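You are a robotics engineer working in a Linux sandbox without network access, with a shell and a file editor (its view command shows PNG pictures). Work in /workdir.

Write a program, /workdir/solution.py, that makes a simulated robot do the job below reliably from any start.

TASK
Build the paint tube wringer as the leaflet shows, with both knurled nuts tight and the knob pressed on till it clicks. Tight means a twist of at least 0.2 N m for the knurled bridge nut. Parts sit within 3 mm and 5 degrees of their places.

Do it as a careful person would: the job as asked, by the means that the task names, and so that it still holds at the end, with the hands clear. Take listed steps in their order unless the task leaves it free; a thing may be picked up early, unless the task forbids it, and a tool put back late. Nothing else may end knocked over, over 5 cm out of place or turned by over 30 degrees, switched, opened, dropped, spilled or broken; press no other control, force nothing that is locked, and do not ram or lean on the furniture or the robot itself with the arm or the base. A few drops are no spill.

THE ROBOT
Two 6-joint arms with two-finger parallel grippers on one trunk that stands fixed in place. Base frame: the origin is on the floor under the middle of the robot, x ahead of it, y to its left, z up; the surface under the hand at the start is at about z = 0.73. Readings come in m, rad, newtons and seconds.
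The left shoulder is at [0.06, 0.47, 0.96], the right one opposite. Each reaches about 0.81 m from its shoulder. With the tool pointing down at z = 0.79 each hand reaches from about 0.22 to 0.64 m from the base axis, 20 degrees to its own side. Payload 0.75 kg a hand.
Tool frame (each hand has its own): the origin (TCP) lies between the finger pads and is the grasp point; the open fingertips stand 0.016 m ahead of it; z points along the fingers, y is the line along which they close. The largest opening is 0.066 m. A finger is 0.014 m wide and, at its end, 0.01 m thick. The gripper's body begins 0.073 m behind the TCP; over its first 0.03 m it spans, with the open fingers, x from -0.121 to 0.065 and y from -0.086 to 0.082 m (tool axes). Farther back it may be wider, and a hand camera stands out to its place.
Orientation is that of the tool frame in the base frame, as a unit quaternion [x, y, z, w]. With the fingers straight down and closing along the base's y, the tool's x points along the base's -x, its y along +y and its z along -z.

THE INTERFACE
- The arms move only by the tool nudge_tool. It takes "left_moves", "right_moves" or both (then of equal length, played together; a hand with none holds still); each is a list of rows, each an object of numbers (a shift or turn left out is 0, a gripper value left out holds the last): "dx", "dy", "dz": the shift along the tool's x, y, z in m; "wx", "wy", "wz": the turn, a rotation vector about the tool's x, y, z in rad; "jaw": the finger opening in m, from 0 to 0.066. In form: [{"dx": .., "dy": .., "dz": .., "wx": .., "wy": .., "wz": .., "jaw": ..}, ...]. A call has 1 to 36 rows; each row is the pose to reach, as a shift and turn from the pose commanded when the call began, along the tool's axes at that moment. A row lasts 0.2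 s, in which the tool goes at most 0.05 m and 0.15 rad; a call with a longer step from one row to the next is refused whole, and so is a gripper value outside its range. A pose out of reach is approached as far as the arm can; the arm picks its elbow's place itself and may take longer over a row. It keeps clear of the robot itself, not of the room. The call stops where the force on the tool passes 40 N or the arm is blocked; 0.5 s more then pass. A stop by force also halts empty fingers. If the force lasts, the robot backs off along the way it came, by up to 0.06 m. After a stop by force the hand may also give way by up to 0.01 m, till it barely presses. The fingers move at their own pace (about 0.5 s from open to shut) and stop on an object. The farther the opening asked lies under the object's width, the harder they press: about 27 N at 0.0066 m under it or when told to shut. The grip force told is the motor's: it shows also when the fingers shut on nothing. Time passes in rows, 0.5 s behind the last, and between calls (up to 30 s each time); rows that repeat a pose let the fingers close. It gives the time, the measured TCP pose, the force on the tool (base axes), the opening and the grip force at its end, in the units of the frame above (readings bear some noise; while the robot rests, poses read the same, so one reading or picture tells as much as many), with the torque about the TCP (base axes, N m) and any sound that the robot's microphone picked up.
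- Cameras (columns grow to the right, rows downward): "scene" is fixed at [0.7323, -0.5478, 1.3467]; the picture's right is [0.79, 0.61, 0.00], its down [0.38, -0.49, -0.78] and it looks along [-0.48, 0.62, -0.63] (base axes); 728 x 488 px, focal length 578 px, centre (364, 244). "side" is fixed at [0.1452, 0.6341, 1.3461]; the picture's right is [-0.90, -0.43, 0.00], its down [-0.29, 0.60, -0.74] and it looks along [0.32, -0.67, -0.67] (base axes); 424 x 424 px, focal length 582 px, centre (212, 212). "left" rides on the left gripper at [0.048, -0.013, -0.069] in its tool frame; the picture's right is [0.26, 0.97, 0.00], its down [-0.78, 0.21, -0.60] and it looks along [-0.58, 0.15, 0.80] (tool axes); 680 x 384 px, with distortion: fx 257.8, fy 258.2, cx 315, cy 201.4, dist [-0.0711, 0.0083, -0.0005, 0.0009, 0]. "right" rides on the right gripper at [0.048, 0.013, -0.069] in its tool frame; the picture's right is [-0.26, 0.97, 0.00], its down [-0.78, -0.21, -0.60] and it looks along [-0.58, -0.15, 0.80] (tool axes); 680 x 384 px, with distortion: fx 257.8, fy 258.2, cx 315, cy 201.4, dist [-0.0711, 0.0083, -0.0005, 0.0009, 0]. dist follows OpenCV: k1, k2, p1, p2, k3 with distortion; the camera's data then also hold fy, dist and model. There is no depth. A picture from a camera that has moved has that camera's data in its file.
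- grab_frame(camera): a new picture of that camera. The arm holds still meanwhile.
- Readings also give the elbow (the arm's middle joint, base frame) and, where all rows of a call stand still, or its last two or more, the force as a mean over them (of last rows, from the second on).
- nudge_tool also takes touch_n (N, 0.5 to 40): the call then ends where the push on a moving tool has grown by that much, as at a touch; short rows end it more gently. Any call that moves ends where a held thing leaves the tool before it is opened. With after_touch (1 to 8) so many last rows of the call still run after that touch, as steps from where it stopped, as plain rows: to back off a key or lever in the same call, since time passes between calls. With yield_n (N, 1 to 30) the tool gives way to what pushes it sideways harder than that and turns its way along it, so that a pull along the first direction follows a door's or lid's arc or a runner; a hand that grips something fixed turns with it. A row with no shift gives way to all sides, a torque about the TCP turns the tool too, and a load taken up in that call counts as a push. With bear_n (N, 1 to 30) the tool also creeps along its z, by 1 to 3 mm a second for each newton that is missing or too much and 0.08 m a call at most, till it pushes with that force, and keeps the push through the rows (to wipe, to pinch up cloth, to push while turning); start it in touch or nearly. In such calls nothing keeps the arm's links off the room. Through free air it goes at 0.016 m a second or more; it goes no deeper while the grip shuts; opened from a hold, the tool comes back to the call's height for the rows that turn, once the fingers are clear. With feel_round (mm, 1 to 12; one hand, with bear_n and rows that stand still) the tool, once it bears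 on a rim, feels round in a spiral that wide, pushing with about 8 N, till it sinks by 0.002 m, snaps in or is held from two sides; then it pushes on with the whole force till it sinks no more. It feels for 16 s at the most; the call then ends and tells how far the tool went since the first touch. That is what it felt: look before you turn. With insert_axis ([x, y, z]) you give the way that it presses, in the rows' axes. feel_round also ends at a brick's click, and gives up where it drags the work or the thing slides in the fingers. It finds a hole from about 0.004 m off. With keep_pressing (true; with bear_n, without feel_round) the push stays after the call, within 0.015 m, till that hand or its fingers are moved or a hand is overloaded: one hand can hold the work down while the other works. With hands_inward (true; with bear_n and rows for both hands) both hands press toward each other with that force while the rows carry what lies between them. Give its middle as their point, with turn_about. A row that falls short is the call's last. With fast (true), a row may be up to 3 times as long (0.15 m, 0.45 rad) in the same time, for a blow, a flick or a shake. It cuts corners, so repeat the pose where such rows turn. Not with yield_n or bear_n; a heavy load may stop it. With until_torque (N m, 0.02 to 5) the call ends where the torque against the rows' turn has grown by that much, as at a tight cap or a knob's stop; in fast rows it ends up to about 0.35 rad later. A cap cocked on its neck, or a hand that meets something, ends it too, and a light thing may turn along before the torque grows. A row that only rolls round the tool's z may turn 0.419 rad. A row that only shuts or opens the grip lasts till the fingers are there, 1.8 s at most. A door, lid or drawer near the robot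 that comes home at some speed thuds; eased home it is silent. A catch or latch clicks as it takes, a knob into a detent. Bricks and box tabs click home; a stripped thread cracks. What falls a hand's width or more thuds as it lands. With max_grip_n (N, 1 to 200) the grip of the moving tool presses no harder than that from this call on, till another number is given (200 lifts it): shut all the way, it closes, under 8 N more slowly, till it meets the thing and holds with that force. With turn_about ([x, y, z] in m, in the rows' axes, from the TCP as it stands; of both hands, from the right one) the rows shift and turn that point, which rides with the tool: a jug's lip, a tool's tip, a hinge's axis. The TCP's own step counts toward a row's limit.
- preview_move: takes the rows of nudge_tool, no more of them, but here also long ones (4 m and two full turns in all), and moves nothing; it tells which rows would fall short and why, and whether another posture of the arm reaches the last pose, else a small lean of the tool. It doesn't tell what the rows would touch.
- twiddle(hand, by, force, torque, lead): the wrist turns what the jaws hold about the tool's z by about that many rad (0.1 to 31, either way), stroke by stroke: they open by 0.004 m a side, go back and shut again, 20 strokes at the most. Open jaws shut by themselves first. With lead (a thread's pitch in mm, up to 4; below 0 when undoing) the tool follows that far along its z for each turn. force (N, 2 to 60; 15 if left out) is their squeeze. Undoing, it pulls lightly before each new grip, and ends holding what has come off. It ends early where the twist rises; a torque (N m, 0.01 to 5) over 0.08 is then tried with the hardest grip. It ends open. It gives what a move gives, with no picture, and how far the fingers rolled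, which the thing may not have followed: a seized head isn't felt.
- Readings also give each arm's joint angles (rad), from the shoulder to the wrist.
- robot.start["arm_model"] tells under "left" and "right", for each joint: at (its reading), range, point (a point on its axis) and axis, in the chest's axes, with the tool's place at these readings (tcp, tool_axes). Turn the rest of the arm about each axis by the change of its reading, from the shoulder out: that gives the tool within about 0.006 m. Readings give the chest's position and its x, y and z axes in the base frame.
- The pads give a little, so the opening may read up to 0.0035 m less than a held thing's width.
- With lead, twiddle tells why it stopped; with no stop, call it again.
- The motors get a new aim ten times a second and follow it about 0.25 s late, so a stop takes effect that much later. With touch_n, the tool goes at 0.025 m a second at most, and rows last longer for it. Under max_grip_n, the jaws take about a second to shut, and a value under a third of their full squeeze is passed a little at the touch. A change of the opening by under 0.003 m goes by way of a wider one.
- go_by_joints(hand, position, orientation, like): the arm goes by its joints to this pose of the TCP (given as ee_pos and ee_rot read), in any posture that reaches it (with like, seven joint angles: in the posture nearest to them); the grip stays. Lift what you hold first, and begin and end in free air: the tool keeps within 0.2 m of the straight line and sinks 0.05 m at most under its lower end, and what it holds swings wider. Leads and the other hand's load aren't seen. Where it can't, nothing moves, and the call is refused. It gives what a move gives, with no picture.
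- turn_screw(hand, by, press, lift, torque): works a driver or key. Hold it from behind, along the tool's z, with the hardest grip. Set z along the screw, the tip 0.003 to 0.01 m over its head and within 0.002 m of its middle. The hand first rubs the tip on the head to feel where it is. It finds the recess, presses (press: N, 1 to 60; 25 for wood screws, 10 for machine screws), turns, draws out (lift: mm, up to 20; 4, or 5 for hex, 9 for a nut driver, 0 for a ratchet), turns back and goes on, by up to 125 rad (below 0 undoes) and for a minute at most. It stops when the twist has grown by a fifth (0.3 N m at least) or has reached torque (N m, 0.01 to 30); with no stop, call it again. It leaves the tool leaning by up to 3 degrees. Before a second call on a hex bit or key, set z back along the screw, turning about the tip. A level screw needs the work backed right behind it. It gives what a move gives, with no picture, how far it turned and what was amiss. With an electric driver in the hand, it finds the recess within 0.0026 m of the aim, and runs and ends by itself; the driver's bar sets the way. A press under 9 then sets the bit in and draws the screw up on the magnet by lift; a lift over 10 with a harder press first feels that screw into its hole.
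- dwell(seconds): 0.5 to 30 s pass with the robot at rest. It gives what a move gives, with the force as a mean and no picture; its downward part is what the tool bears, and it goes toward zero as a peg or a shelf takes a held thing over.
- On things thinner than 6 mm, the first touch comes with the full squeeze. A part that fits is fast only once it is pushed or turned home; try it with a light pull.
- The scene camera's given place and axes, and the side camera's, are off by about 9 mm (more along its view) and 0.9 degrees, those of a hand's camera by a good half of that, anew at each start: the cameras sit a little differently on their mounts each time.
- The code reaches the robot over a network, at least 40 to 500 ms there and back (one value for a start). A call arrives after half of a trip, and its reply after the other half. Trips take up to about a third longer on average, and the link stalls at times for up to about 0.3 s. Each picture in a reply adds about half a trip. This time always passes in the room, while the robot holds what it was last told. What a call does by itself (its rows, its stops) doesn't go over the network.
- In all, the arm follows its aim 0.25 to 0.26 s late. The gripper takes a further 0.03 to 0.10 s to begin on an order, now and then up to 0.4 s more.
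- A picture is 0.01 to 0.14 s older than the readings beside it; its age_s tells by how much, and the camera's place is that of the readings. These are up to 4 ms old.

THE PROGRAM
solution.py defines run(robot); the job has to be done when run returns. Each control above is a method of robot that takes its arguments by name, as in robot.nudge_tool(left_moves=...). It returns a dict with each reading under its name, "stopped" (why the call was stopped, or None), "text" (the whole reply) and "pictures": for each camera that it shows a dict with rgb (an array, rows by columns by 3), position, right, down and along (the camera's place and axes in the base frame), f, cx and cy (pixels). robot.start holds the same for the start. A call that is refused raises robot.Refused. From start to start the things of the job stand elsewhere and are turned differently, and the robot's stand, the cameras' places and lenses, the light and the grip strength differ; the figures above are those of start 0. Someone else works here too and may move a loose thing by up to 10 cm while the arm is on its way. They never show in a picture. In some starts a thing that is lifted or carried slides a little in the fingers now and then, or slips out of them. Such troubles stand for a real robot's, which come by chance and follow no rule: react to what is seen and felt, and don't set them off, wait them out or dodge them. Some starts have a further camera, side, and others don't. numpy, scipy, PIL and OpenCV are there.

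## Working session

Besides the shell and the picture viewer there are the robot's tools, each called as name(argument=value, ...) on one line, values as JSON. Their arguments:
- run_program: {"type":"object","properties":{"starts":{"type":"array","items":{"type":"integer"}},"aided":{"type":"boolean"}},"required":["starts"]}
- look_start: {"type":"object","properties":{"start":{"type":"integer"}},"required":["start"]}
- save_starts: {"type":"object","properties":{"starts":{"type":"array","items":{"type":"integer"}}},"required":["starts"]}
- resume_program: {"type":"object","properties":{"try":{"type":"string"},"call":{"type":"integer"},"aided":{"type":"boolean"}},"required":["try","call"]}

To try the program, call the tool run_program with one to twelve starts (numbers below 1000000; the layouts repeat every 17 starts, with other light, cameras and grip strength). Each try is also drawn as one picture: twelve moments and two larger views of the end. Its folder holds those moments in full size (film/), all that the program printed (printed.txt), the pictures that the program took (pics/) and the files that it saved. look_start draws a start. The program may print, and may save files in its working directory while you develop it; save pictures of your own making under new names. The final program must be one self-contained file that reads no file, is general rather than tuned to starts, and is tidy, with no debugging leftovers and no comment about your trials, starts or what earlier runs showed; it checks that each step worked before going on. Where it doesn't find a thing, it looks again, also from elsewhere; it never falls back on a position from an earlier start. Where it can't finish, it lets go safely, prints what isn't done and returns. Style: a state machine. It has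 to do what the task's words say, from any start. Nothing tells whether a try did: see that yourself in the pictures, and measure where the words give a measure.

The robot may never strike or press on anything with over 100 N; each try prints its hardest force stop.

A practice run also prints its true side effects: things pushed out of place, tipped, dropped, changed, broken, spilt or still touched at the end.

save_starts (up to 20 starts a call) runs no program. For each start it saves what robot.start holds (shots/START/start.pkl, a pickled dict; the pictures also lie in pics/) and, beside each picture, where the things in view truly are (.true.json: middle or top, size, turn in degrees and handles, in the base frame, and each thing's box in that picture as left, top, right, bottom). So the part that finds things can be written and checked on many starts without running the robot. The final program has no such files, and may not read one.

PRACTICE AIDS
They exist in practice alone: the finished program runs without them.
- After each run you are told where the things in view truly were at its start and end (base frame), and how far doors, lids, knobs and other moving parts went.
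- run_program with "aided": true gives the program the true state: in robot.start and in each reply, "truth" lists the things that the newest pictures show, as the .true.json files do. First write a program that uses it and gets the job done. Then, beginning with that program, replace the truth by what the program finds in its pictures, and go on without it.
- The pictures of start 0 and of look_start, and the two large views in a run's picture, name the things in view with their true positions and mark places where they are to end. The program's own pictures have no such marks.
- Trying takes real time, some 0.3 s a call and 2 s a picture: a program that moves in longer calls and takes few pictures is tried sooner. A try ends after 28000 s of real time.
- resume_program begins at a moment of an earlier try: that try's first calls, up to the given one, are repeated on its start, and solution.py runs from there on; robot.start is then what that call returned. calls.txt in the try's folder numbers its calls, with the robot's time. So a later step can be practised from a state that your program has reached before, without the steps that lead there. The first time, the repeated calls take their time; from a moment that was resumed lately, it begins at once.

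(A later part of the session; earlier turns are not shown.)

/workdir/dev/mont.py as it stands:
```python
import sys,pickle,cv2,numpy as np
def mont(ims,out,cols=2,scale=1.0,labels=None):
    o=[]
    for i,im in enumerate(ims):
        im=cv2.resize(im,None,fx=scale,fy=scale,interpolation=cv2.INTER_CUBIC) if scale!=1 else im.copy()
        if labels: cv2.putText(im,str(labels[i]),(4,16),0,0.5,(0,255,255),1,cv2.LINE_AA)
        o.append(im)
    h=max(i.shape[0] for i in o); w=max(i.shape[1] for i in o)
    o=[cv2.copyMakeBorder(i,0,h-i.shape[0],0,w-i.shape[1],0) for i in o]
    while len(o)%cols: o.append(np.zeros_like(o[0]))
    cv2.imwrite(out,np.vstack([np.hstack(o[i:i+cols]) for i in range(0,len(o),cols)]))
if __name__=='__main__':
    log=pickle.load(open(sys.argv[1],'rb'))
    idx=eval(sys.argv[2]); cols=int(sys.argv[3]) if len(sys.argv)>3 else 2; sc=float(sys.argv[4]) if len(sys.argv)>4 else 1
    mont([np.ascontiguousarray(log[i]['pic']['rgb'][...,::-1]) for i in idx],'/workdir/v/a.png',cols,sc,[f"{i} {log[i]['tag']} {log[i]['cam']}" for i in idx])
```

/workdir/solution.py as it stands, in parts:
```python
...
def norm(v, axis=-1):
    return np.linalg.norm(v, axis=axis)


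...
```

run_program(starts=[233,234,235,236,237,238,239,240,241,242,243,244], aided=false)

```text
start 233: the program ran to its end; ended at 1423 s after 765 calls; force stops 0; side effects: none; picture: runs/063_start233/film.png
truly, at the start (base frame, m): steel drive roller middle [0.38, 0.243, 0.753], turned 0.0 degrees; brass roller middle [0.48, 0.255, 0.753], turned 0.0 degrees; black bridge middle [0.579, 0.029, 0.745], turned 89.0 degrees; knurled bridge nut middle [0.556, 0.238, 0.745], turned 107.0 degrees; knurled bridge nut middle [0.339, -0.135, 0.745], turned 161.0 degrees; cream knob middle [0.384, -0.251, 0.741], turned -108.0 degrees; wringer frame middle [0.443, 0.08, 0.784], turned -90.0 degrees; wringer work mat middle [0.44, 0.08, 0.743], turned -90.0 degrees
truly, at the end (base frame, m): steel drive roller middle [0.46, 0.07, 0.776], turned 0.0 degrees; brass roller middle [0.46, 0.081, 0.797], turned 0.0 degrees; black bridge middle [0.468, 0.081, 0.812], turned -90.0 degrees; knurled bridge nut middle [0.477, 0.12, 0.828], turned -126.0 degrees; knurled bridge nut middle [0.477, 0.04, 0.828], turned -147.0 degrees; cream knob middle [0.46, 0.016, 0.776], turned 0.0 degrees
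Trouble: stopped in row 8 (right hand): the held thing left the tool; the commanded pose is now the measured one
The left nut is tight, at a twist of 0.37 N m.
The right nut is tight, at a twist of 0.32 N m.
The wringer is built.

start 234: the program ran to its end; ended at 1844 s after 816 calls; force stops 0; side effects: none; picture: runs/063_start234/film.png
truly, at the start (base frame, m): steel drive roller middle [0.33, 0.243, 0.753], turned 0.0 degrees; brass roller middle [0.43, 0.255, 0.753], turned 0.0 degrees; black bridge middle [0.486, -0.179, 0.743], turned 178.0 degrees; knurled bridge nut middle [0.375, -0.178, 0.745], turned -135.0 degrees; knurled bridge nut middle [0.53, 0.004, 0.745], turned 105.0 degrees; cream knob middle [0.323, -0.112, 0.749], turned -116.0 degrees; wringer frame middle [0.393, 0.08, 0.784], turned -90.0 degrees; wringer work mat middle [0.39, 0.08, 0.743], turned -90.0 degrees; wringer leaflet middle [0.709, 0.126, 0.863], turned -80.0 degrees
truly, at the end (base frame, m): steel drive roller middle [0.409, 0.069, 0.776], turned -1.0 degrees; brass roller middle [0.409, 0.081, 0.797], turned -1.0 degrees; black bridge middle [0.416, 0.08, 0.812], turned -91.0 degrees; knurled bridge nut middle [0.426, 0.04, 0.828], turned 32.0 degrees; knurled bridge nut middle [0.427, 0.12, 0.828], turned -129.0 degrees; cream knob middle [0.408, 0.016, 0.776], turned -1.0 degrees; wringer frame middle [0.392, 0.081, 0.784], turned -91.0 degrees
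Trouble: stopped in row 18 (right hand): the held thing left the tool; the commanded pose is now the measured one
The left nut is tight, at a twist of 0.34 N m.
The right nut is tight, at a twist of 0.33 N m.
The wringer is built.

start 235: the program ran to its end; ended at 1334 s after 766 calls; force stops 0; side effects: none; picture: runs/063_start235/film.png
truly, at the start (base frame, m): steel drive roller middle [0.38, 0.193, 0.753], turned 0.0 degrees; brass roller middle [0.48, 0.205, 0.753], turned 0.0 degrees; black bridge middle [0.392, -0.234, 0.742], turned -126.0 degrees; knurled bridge nut middle [0.542, 0.128, 0.745], turned 9.0 degrees; knurled bridge nut middle [0.56, 0.065, 0.745], turned -9.0 degrees; cream knob middle [0.298, -0.117, 0.749], turned -80.0 degrees; wringer frame middle [0.443, 0.03, 0.784], turned -90.0 degrees; wringer work mat middle [0.44, 0.03, 0.743], turned -90.0 degrees; wringer leaflet middle [0.733, -0.072, 0.863], turned -92.0 degrees
truly, at the end (base frame, m): steel drive roller middle [0.462, 0.019, 0.776], turned -1.0 degrees; brass roller middle [0.462, 0.031, 0.797], turned -1.0 degrees; black bridge middle [0.469, 0.03, 0.812], turned -92.0 degrees; knurled bridge nut middle [0.48, 0.069, 0.828], turned 89.0 degrees; knurled bridge nut middle [0.478, -0.011, 0.828], turned 44.0 degrees; cream knob middle [0.46, -0.035, 0.776], turned -1.0 degrees
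The left nut is tight, at a twist of 0.33 N m.
The right nut is tight, at a twist of 0.35 N m.
The wringer is built.

start 236: the program ran to its end; ended at 1398 s after 888 calls; force stops 0; side effects: none; picture: runs/063_start236/film.png
truly, at the start (base frame, m): steel drive roller middle [0.38, 0.143, 0.753], turned 0.0 degrees; brass roller middle [0.48, 0.155, 0.753], turned 0.0 degrees; black bridge middle [0.496, -0.248, 0.747], turned 14.0 degrees; knurled bridge nut middle [0.54, -0.098, 0.745], turned 62.0 degrees; knurled bridge nut middle [0.438, -0.129, 0.745], turned -52.0 degrees; cream knob middle [0.305, -0.291, 0.744], turned -115.0 degrees; wringer frame middle [0.443, -0.02, 0.784], turned -90.0 degrees; wringer work mat middle [0.44, -0.02, 0.743], turned -90.0 degrees
truly, at the end (base frame, m): steel drive roller middle [0.464, -0.032, 0.776], turned 3.0 degrees; brass roller middle [0.464, -0.02, 0.797], turned 2.0 degrees; black bridge middle [0.471, -0.021, 0.812], turned -88.0 degrees; knurled bridge nut middle [0.479, 0.02, 0.828], turned 55.0 degrees; knurled bridge nut middle [0.482, -0.06, 0.828], turned -14.0 degrees; cream knob middle [0.466, -0.085, 0.776], turned -177.0 degrees
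The left nut is tight, at a twist of 0.30 N m.
The right nut is tight, at a twist of 0.40 N m.
The wringer is built.

start 237: the program ran to its end; ended at 1244 s after 631 calls; force stops 0; side effects: none; picture: runs/063_start237/film.png
truly, at the start (base frame, m): steel drive roller middle [0.38, 0.293, 0.753], turned 0.0 degrees; brass roller middle [0.48, 0.305, 0.753], turned 0.0 degrees; black bridge middle [0.476, -0.146, 0.742], turned -86.0 degrees; knurled bridge nut middle [0.564, 0.186, 0.745], turned 178.0 degrees; knurled bridge nut middle [0.331, 0.088, 0.745], turned 36.0 degrees; cream knob middle [0.314, 0.251, 0.749], turned 142.0 degrees; wringer frame middle [0.443, 0.13, 0.784], turned -90.0 degrees; wringer work mat middle [0.44, 0.13, 0.743], turned -90.0 degrees
truly, at the end (base frame, m): steel drive roller middle [0.461, 0.118, 0.776], turned 0.0 degrees; brass roller middle [0.461, 0.13, 0.797], turned 0.0 degrees; black bridge middle [0.469, 0.129, 0.812], turned -90.0 degrees; knurled bridge nut middle [0.478, 0.169, 0.828], turned 105.0 degrees; knurled bridge nut middle [0.478, 0.089, 0.828], turned -169.0 degrees; cream knob middle [0.462, 0.065, 0.776], turned 0.0 degrees; wringer frame middle [0.444, 0.129, 0.784], turned -90.0 degrees; wringer work mat middle [0.441, 0.13, 0.743], turned -90.0 degrees
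The left nut is tight, at a twist of 0.40 N m.
The right nut is tight, at a twist of 0.37 N m.
The wringer is built.

start 238: the program ran to its end; ended at 1284 s after 775 calls; force stops 0; side effects: none; picture: runs/063_start238/film.png
truly, at the start (base frame, m): steel drive roller middle [0.33, 0.193, 0.753], turned 0.0 degrees; brass roller middle [0.43, 0.205, 0.753], turned 0.0 degrees; black bridge middle [0.416, -0.229, 0.742], turned 139.0 degrees; knurled bridge nut middle [0.492, 0.107, 0.745], turned -39.0 degrees; knurled bridge nut middle [0.276, -0.217, 0.745], turned -24.0 degrees; cream knob middle [0.283, 0.055, 0.749], turned -49.0 degrees; wringer frame middle [0.392, 0.03, 0.784], turned -90.0 degrees; wringer work mat middle [0.39, 0.03, 0.743], turned -90.0 degrees; wringer leaflet middle [0.701, -0.055, 0.863], turned -95.0 degrees
truly, at the end (base frame, m): steel drive roller middle [0.412, 0.018, 0.776], turned 0.0 degrees; brass roller middle [0.412, 0.03, 0.797], turned 0.0 degrees; black bridge middle [0.419, 0.03, 0.812], turned -90.0 degrees; knurled bridge nut middle [0.429, 0.069, 0.828], turned 150.0 degrees; knurled bridge nut middle [0.429, -0.011, 0.828], turned -59.0 degrees; cream knob middle [0.412, -0.035, 0.776], turned -180.0 degrees
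The left nut is tight, at a twist of 0.33 N m.
The right nut is tight, at a twist of 0.31 N m.
The wringer is built.

start 239: the program ran to its end; ended at 1367 s after 718 calls; force stops 0; side effects: none; picture: runs/063_start239/film.png
truly, at the start (base frame, m): steel drive roller middle [0.38, 0.193, 0.753], turned 0.0 degrees; brass roller middle [0.48, 0.205, 0.753], turned 0.0 degrees; black bridge middle [0.439, -0.191, 0.745], turned 120.0 degrees; knurled bridge nut middle [0.325, -0.029, 0.745], turned 34.0 degrees; knurled bridge nut middle [0.561, -0.05, 0.745], turned -42.0 degrees; cream knob middle [0.543, 0.115, 0.749], turned 130.0 degrees; wringer frame middle [0.443, 0.03, 0.784], turned -90.0 degrees; wringer work mat middle [0.44, 0.03, 0.743], turned -90.0 degrees
truly, at the end (base frame, m): steel drive roller middle [0.464, 0.016, 0.776], turned 0.0 degrees; brass roller middle [0.465, 0.028, 0.797], turned 0.0 degrees; black bridge middle [0.471, 0.027, 0.812], turned -91.0 degrees; knurled bridge nut middle [0.482, 0.067, 0.828], turned 93.0 degrees; knurled bridge nut middle [0.481, -0.013, 0.828], turned -59.0 degrees; cream knob middle [0.464, -0.038, 0.776], turned 0.0 degrees
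The left nut is tight, at a twist of 0.41 N m.
The right nut is tight, at a twist of 0.37 N m.
The wringer is built.

start 240: the program ran to its end; ended at 1795 s after 997 calls; force stops 0; side effects: none; picture: runs/063_start240/film.png
truly, at the start (base frame, m): steel drive roller middle [0.43, 0.243, 0.753], turned 0.0 degrees; brass roller middle [0.53, 0.255, 0.753], turned 0.0 degrees; black bridge middle [0.395, -0.186, 0.738], turned -7.0 degrees; knurled bridge nut middle [0.596, 0.234, 0.745], turned -30.0 degrees; knurled bridge nut middle [0.346, -0.103, 0.745], turned 99.0 degrees; cream knob middle [0.637, -0.026, 0.749], turned 9.0 degrees; wringer frame middle [0.493, 0.08, 0.784], turned -90.0 degrees; wringer work mat middle [0.49, 0.08, 0.743], turned -90.0 degrees
truly, at the end (base frame, m): steel drive roller middle [0.51, 0.071, 0.776], turned -1.0 degrees; brass roller middle [0.51, 0.082, 0.797], turned -1.0 degrees; black bridge middle [0.517, 0.082, 0.812], turned -91.0 degrees; knurled bridge nut middle [0.528, 0.122, 0.828], turned 9.0 degrees; knurled bridge nut middle [0.527, 0.042, 0.828], turned 124.0 degrees; cream knob middle [0.509, 0.017, 0.776], turned 179.0 degrees
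The left nut is tight, at a twist of 0.41 N m.
The right nut is tight, at a twist of 0.31 N m.
Trouble: the knob does not go into its place
The wringer is built.

start 241: the program ran to its end; ended at 1304 s after 682 calls; force stops 0; side effects: none; picture: runs/063_start241/film.png
truly, at the start (base frame, m): steel drive roller middle [0.28, 0.193, 0.753], turned 0.0 degrees; brass roller middle [0.38, 0.205, 0.753], turned 0.0 degrees; black bridge middle [0.46, 0.037, 0.745], turned 67.0 degrees; knurled bridge nut middle [0.214, -0.218, 0.745], turned -92.0 degrees; knurled bridge nut middle [0.303, -0.12, 0.745], turned 69.0 degrees; cream knob middle [0.397, -0.085, 0.749], turned -129.0 degrees; wringer frame middle [0.343, 0.03, 0.784], turned -90.0 degrees; wringer work mat middle [0.34, 0.03, 0.743], turned -90.0 degrees
truly, at the end (base frame, m): steel drive roller middle [0.361, 0.018, 0.776], turned -1.0 degrees; brass roller middle [0.361, 0.029, 0.797], turned -1.0 degrees; black bridge middle [0.367, 0.028, 0.812], turned -91.0 degrees; knurled bridge nut middle [0.377, -0.012, 0.828], turned -146.0 degrees; knurled bridge nut middle [0.378, 0.068, 0.828], turned -144.0 degrees; cream knob middle [0.359, -0.036, 0.776], turned -1.0 degrees
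The left nut is tight, at a twist of 0.31 N m.
The right nut is tight, at a twist of 0.35 N m.
The wringer is built.

start 242: the program ran to its end; ended at 1229 s after 716 calls; force stops 0; side effects: none; picture: runs/063_start242/film.png
truly, at the start (base frame, m): steel drive roller middle [0.33, 0.243, 0.753], turned 0.0 degrees; brass roller middle [0.43, 0.255, 0.753], turned 0.0 degrees; black bridge middle [0.485, -0.026, 0.745], turned -20.0 degrees; knurled bridge nut middle [0.378, -0.126, 0.745], turned 38.0 degrees; knurled bridge nut middle [0.244, -0.077, 0.745], turned 97.0 degrees; cream knob middle [0.292, 0.021, 0.749], turned 163.0 degrees; wringer frame middle [0.393, 0.08, 0.784], turned -90.0 degrees; wringer work mat middle [0.39, 0.08, 0.743], turned -90.0 degrees; wringer leaflet middle [0.693, 0.116, 0.863], turned -89.0 degrees
truly, at the end (base frame, m): steel drive roller middle [0.411, 0.069, 0.776], turned 0.0 degrees; brass roller middle [0.411, 0.08, 0.797], turned 0.0 degrees; black bridge middle [0.418, 0.081, 0.812], turned -90.0 degrees; knurled bridge nut middle [0.427, 0.04, 0.828], turned 84.0 degrees; knurled bridge nut middle [0.427, 0.12, 0.828], turned -163.0 degrees; cream knob middle [0.411, 0.015, 0.776], turned 0.0 degrees; wringer frame middle [0.393, 0.08, 0.784], turned -90.0 degrees
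The left nut is tight, at a twist of 0.49 N m.
The right nut is tight, at a twist of 0.34 N m.
The wringer is built.

start 243: the program ran to its end; ended at 1061 s after 586 calls; force stops 0; side effects: none; picture: runs/063_start243/film.png
truly, at the start (base frame, m): steel drive roller middle [0.279, 0.293, 0.753], turned 0.0 degrees; brass roller middle [0.379, 0.305, 0.753], turned 0.0 degrees; black bridge middle [0.373, -0.01, 0.747], turned -79.0 degrees; knurled bridge nut middle [0.476, -0.028, 0.745], turned 47.0 degrees; knurled bridge nut middle [0.278, -0.016, 0.745], turned -6.0 degrees; cream knob middle [0.298, -0.143, 0.744], turned -23.0 degrees; wringer frame middle [0.342, 0.13, 0.784], turned -90.0 degrees; wringer work mat middle [0.34, 0.13, 0.743], turned -90.0 degrees; wringer leaflet middle [0.652, 0.098, 0.863], turned -96.0 degrees
truly, at the end (base frame, m): steel drive roller middle [0.361, 0.119, 0.776], turned 0.0 degrees; brass roller middle [0.361, 0.13, 0.797], turned 0.0 degrees; black bridge middle [0.368, 0.129, 0.812], turned -90.0 degrees; knurled bridge nut middle [0.378, 0.089, 0.828], turned 158.0 degrees; knurled bridge nut middle [0.378, 0.169, 0.828], turned 124.0 degrees; cream knob middle [0.361, 0.065, 0.776], turned 0.0 degrees; wringer frame middle [0.343, 0.129, 0.784], turned -90.0 degrees; wringer work mat middle [0.34, 0.13, 0.743], turned -90.0 degrees
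The left nut is tight, at a twist of 0.40 N m.
The right nut is tight, at a twist of 0.37 N m.
The wringer is built.

start 244: the program ran to its end; ended at 1622 s after 819 calls; force stops 0; side effects: none; picture: runs/063_start244/film.png
truly, at the start (base frame, m): steel drive roller middle [0.38, 0.193, 0.753], turned 0.0 degrees; brass roller middle [0.48, 0.205, 0.753], turned 0.0 degrees; black bridge middle [0.303, -0.209, 0.742], turned 88.0 degrees; knurled bridge nut middle [0.322, 0.147, 0.745], turned 22.0 degrees; knurled bridge nut middle [0.563, -0.081, 0.745], turned -40.0 degrees; cream knob middle [0.313, 0.01, 0.749], turned 80.0 degrees; wringer frame middle [0.442, 0.03, 0.784], turned -90.0 degrees; wringer work mat middle [0.44, 0.03, 0.743], turned -90.0 degrees; wringer leaflet middle [0.761, 0.028, 0.863], turned -100.0 degrees
truly, at the end (base frame, m): steel drive roller middle [0.465, 0.016, 0.776], turned 3.0 degrees; brass roller middle [0.465, 0.028, 0.797], turned 3.0 degrees; black bridge middle [0.472, 0.026, 0.812], turned -87.0 degrees; knurled bridge nut middle [0.48, 0.067, 0.828], turned 83.0 degrees; knurled bridge nut middle [0.483, -0.013, 0.828], turned -38.0 degrees; cream knob middle [0.468, -0.038, 0.776], turned -177.0 degrees
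Trouble: stopped in row 28 (right hand): the held thing left the tool; the commanded pose is now the measured one
Trouble: stopped in row 10 (left hand): the held thing left the tool; the commanded pose is now the measured one
The left nut is tight, at a twist of 0.48 N m.
The right nut is tight, at a twist of 0.42 N m.
The wringer is built.
```

```bash
cd /workdir; md5sum solution.py; cp solution.py dev/good_063.py; ls runs/063_start240 runs/063_start240/film | head -40; python3 - <<'X'
import numpy as np
# steel, brass, bridge, nutA, nutB, knob, yaw (from the run's reply)
E={233:([.46,.07,.776],[.46,.081,.797],[.468,.081,.812],[.477,.12,.828],[.477,.04,.828],[.46,.016,.776],0),
234:([.409,.069,.776],[.409,.081,.797],[.416,.08,.812],[.427,.12,.828],[.426,.04,.828],[.408,.016,.776],-1),
235:([.462,.019,.776],[.462,.031,.797],[.469,.03,.812],[.48,.069,.828],[.478,-.011,.828],[.46,-.035,.776],-1),
236:([.464,-.032,.776],[.464,-.02,.797],[.471,-.021,.812],[.479,.02,.828],[.482,-.06,.828],[.466,-.085,.776],2.5),
237:([.461,.118,.776],[.461,.13,.797],[.469,.129,.812],[.478,.169,.828],[.478,.089,.828],[.462,.065,.776],0),
238:([.412,.018,.776],[.412,.03,.797],[.419,.03,.812],[.429,.069,.828],[.429,-.011,.828],[.412,-.035,.776],0),
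239:([.464,.016,.776],[.465,.028,.797],[.471,.027,.812],[.482,.067,.828],[.481,-.013,.828],[.464,-.038,.776],0),
240:([.51,.071,.776],[.51,.082,.797],[.517,.082,.812],[.528,.122,.828],[.527,.042,.828],[.509,.017,.776],-1),
241:([.361,.018,.776],[.361,.029,.797],[.367,.028,.812],[.378,.068,.828],[.377,-.012,.828],[.359,-.036,.776],-1),
242:([.411,.069,.776],[.411,.08,.797],[.418,.081,.812],[.427,.12,.828],[.427,.04,.828],[.411,.015,.776],0),
243:([.361,.119,.776],[.361,.13,.797],[.368,.129,.812],[.378,.169,.828],[.378,.089,.828],[.361,.065,.776],0),
244:([.465,.016,.776],[.465,.028,.797],[.472,.026,.812],[.48,.067,.828],[.483,-.013,.828],[.468,-.038,.776],3)}
ref=np.array([[0,-12,776],[0,0,797],[7,0,812],[17,40,828],[17,-40,828],[0,-65,776]],float)
for s,v in E.items():
    P=np.array(v[:6])*1e3; a=np.radians(v[6]); R=np.array([[np.cos(a),-np.sin(a),0],[np.sin(a),np.cos(a),0],[0,0,1]])
    Q=ref@R.T; d=P-Q; d[:,:2]-=d[:,:2].mean(0)
    print(s, np.round(np.linalg.norm(d,axis=1),1))
X
```

```text
a8b9906f8485dc56c00ebe3f5f6398ac  solution.py
runs/063_start240:
calls.txt
film
film.png
pics
printed.txt
solution.py

runs/063_start240/film:
00_0s.png
01_45s.png
02_110s.png
03_173s.png
04_307s.png
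05_428s.png
06_655s.png
07_901s.png
08_1115s.png
09_1304s.png
10_1614s.png
11_1795s.png
233 [1.2 0.2 0.8 0.8 0.8 0.2]
234 [0.4 0.4 0.5 0.3 0.6 0.4]
235 [0.9 0.9 0.1 0.9 0.8 0.8]
236 [0.5 0.6 0.9 0.3 0.5 0.6]
237 [0.6 0.6 0.8 0.6 0.6 0.8]
238 [0.3 0.3 0.3 0.7 0.7 0.3]
239 [0.7 0.9 0.5 0.7 0.5 0.5]
240 [0.7 0.4 0.3 0.1 0.5 0.3]
241 [1.4 0.5 0.9 0.5 0.5 0.5]
242 [0.7 0.5 0.7 0.7 0.7 0.5]
243 [1.3 0.3 0.7 0.7 0.7 0.3]
244 [1.2 1.3 1.2 0.8 1.  0.1]
```

View /workdir/runs/063_start240/film.png

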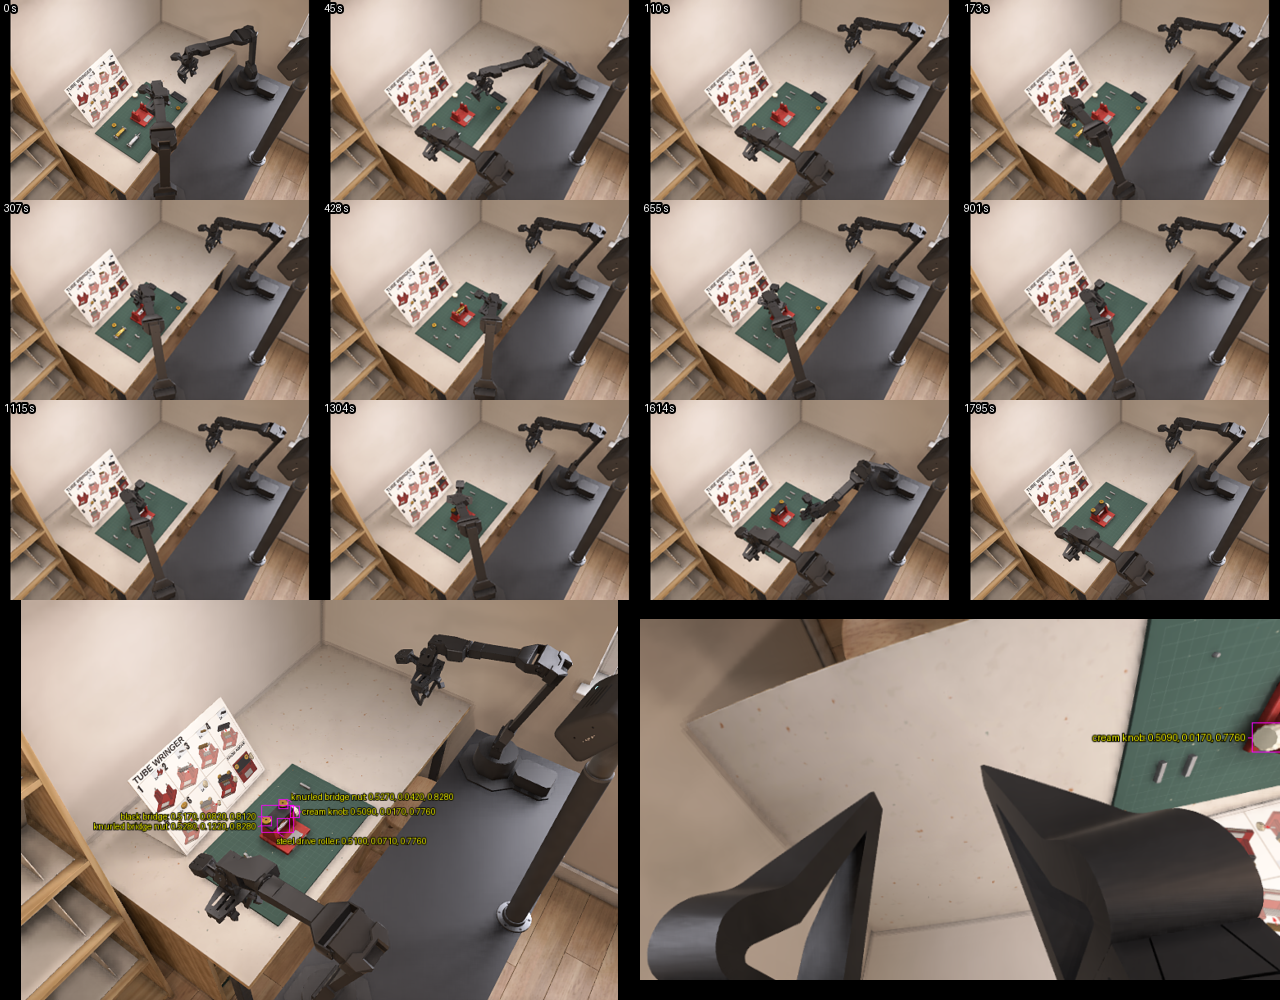

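```bash
cd /workdir; head -3 runs/063_start233/calls.txt | cut -c1-250; for s in 233 234 244; do echo == $s; grep -n -i "left the tool\|thud\|stopped" runs/063_start$s/calls.txt | cut -c1-220; done; grep -l -i thud runs/063_start*/calls.txt; cat dev/before.py
```

```text
1 4.0 s go_by_joints
2 4.8 s go_by_joints
3 8.8 s nudge_tool
== 233
== 234
== 244
# the pictures before each recovery of a plain run
import sys,glob,cv2
from mont import mont
ims=[];lab=[]
for run in sys.argv[1:]:
    C=[l.split() for l in open(f'/workdir/runs/{run}/calls.txt')]; pics=sorted(f for f in glob.glob(f'/workdir/runs/{run}/pics/*.png') if '/000_' not in f)
    grabs=[c for c in C if c[3]=='grab_frame']
    for c in C[2:]:
        if c[3]=='go_by_joints':
            k=sum(int(g[0])<int(c[0]) for g in grabs); print(run,c,[' '.join(x[:2]) for x in C[int(grabs[k-1][0])-1:int(c[0])]])
            for j in range(k-3,k+1): ims.append(cv2.imread(pics[j])[20:350,110:540]); lab.append(f'{run[-3:]} {grabs[j][0]} {grabs[j][1]}s')
mont(ims,'/workdir/v/a.png',4,0.8,lab)
```

```bash
cd /workdir; md5sum solution.py dev/good_063.py runs/063_start233/solution.py; cd dev; export PYTHONPATH=.:$PYTHONPATH; python3 before.py 063_start233 063_start234 063_start244 063_start240 | cut -c1-220
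```

```text
a8b9906f8485dc56c00ebe3f5f6398ac  solution.py
a8b9906f8485dc56c00ebe3f5f6398ac  dev/good_063.py
a8b9906f8485dc56c00ebe3f5f6398ac  runs/063_start233/solution.py
063_start233 ['177', '372.0', 's', 'go_by_joints'] ['172 363.0', '173 366.9', '174 368.2', '175 369.2', '176 371.1', '177 372.0']
063_start234 ['168', '425.2', 's', 'go_by_joints'] ['163 412.7', '164 417.6', '165 419.4', '166 420.7', '167 423.9', '168 425.2']
063_start244 ['178', '406.9', 's', 'go_by_joints'] ['173 393.8', '174 400.4', '175 401.9', '176 403.1', '177 405.9', '178 406.9']
063_start244 ['277', '629.4', 's', 'go_by_joints'] ['272 619.7', '273 622.7', '274 624.3', '275 625.4', '276 628.5', '277 629.4']
063_start240 ['914', '1605.6', 's', 'go_by_joints'] ['906 1595.2', '907 1596.7', '908 1597.8', '909 1599.0', '910 1600.1', '911 1601.2', '912 1602.4', '913 1604.6', '914 1605.6']
```

View /workdir/v/a.png

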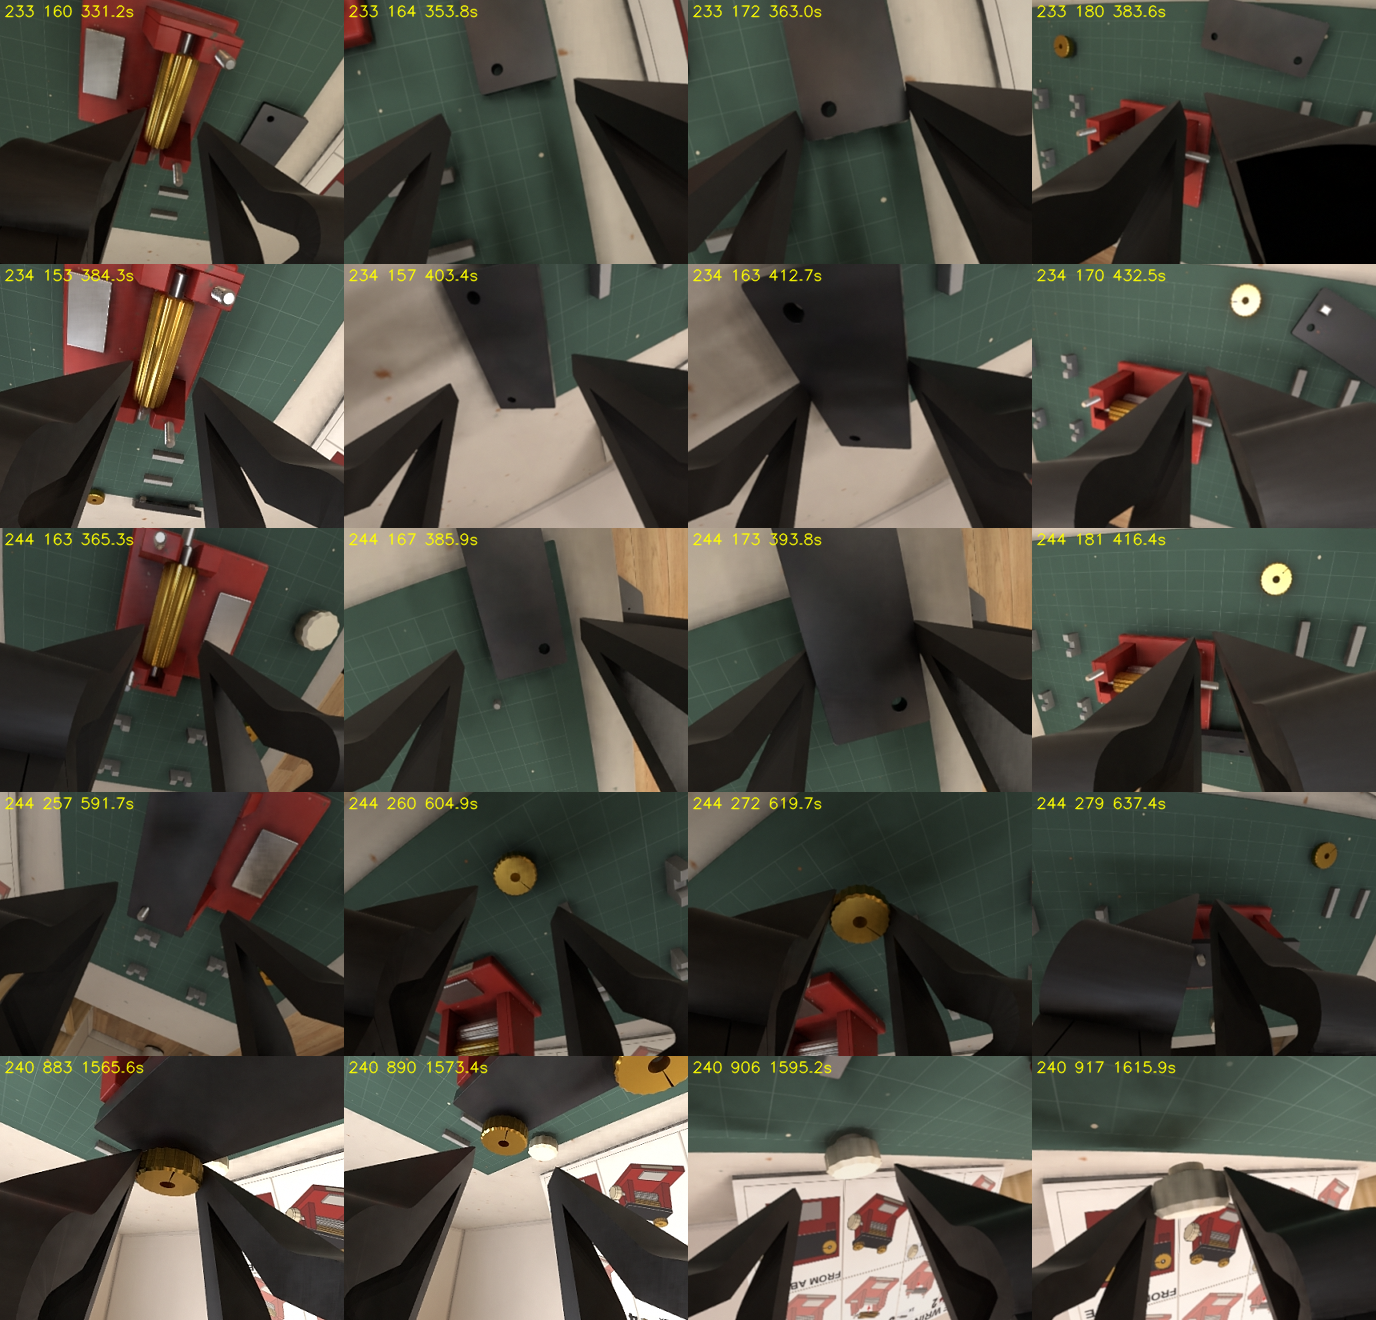

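```bash
cd /workdir/dev; export PYTHONPATH=.:$PYTHONPATH; python3 - <<'X'
import glob,cv2
from mont import mont
run='063_start240'
C=[l.split() for l in open(f'/workdir/runs/{run}/calls.txt')]; pics=sorted(f for f in glob.glob(f'/workdir/runs/{run}/pics/*.png') if '/000_' not in f)
grabs=[c for c in C if c[3]=='grab_frame']
print(len(pics),len(grabs))
sel=[j for j,g in enumerate(grabs) if int(g[0])>=917]
print([(grabs[j][0]) for j in sel])
sel=sel[-16:]
mont([cv2.imread(pics[j])[20:350,110:540] for j in sel],'/workdir/v/b.png',4,0.75,[f'{grabs[j][0]} {grabs[j][1]}s' for j in sel])
X
```

```text
128 128
['917', '926', '928', '930', '932', '934', '936', '938', '940', '943', '945', '947', '949', '951', '953', '955', '957', '961', '968', '971', '974', '989', '995']
```

View /workdir/v/b.png

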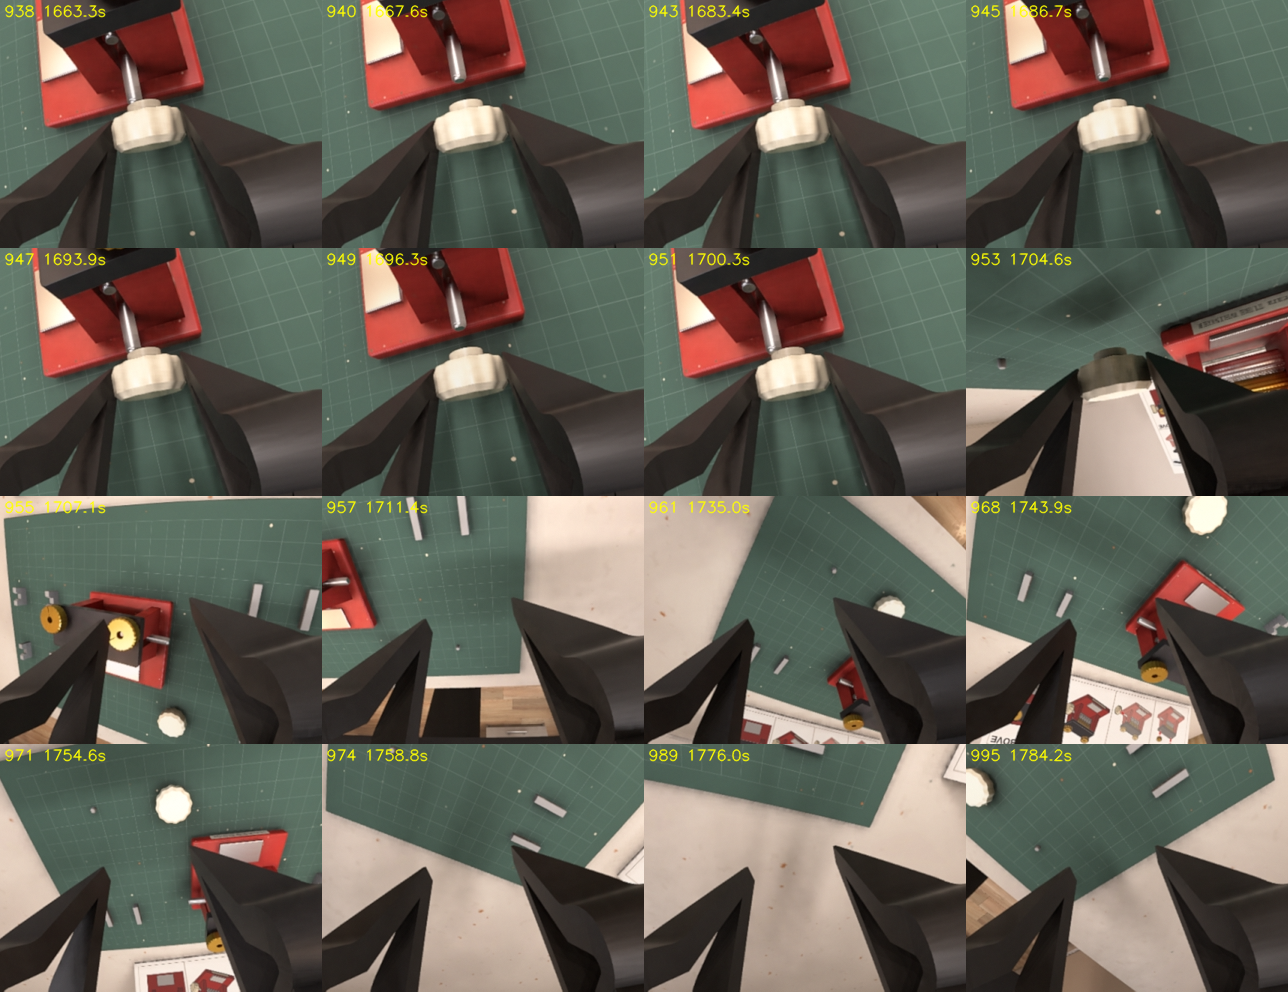

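```bash
cd /workdir/runs/063_start240; ls pics/*.png | wc -l; ls pics/*.png | tail -6; ls pics/*.png | head -7; grep -c grab_frame calls.txt; wc -l calls.txt; tail -4 calls.txt; grep -n go_by_joints calls.txt; cat printed.txt; cat $(ls pics/*.json | tail -1) | head -c 600; echo; for s in 233 234 244 236; do echo $s $(ls ../063_start$s/pics/*.png | grep -v /000_ | wc -l) $(grep -c grab_frame ../063_start$s/calls.txt); done
```

```text
132
pics/989_right.png
pics/991_right.png
pics/993_right.png
pics/995_right.png
pics/997_right.png
pics/999_right.png
pics/000_left.png
pics/000_right.png
pics/000_scene.png
pics/000_side.png
pics/006_right.png
pics/009_right.png
pics/011_right.png
128
997 calls.txt
994 1784.0 s nudge_tool
995 1784.2 s grab_frame
996 1792.9 s nudge_tool
997 1795.2 s nudge_tool
1:1 3.8 s go_by_joints
2:2 4.8 s go_by_joints
914:914 1605.6 s go_by_joints
The left nut is tight, at a twist of 0.41 N m.
The right nut is tight, at a twist of 0.31 N m.
Trouble: the knob does not go into its place
The wringer is built.
{"position": [0.5136, -0.0631, 0.9659], "right": [0.8624, -0.5057, 0.0244], "down": [-0.4381, -0.7214, 0.5364], "along": [-0.2537, -0.4732, -0.8436], "f": 257.8, "cx": 315.0, "cy": 201.4, "fy": 258.2, "dist": [-0.0711, 0.0083, -0.0005, 0.0009, 0], "model": "radial", "age_s": 0.047}
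233 108 108
234 117 117
244 126 126
236 97 97
```

```bash
cd /workdir/dev; export PYTHONPATH=.:$PYTHONPATH; python3 - <<'X'
import glob,cv2,os
from mont import mont
def load(run):
    C=[l.split() for l in open(f'/workdir/runs/{run}/calls.txt')]
    pics=sorted((f for f in glob.glob(f'/workdir/runs/{run}/pics/*.png') if '/000_' not in f), key=lambda f:int(os.path.basename(f).split('_')[0]))
    return [c for c in C if c[3]=='grab_frame'],pics
for s in (233,234,244): print(s, os.path.basename(load(f'063_start{s}')[1][-1]))
grabs,pics=load('063_start240')
sel=list(range(len(pics)))[-8:]
mont([cv2.imread(pics[j])[20:350,110:540] for j in sel],'/workdir/v/b.png',4,0.75,[f'{grabs[j][0]} {grabs[j][1]}s' for j in sel])
X
cd /workdir; md5sum solution.py
```

```text
233 817_right.png
234 874_right.png
244 876_right.png
a8b9906f8485dc56c00ebe3f5f6398ac  solution.py
```

View /workdir/v/b.png

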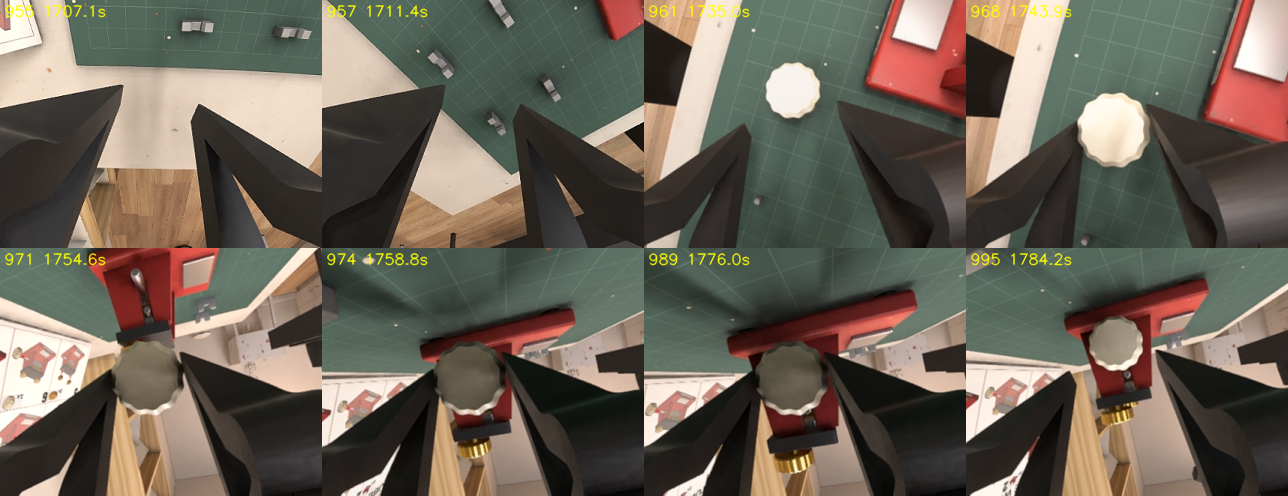

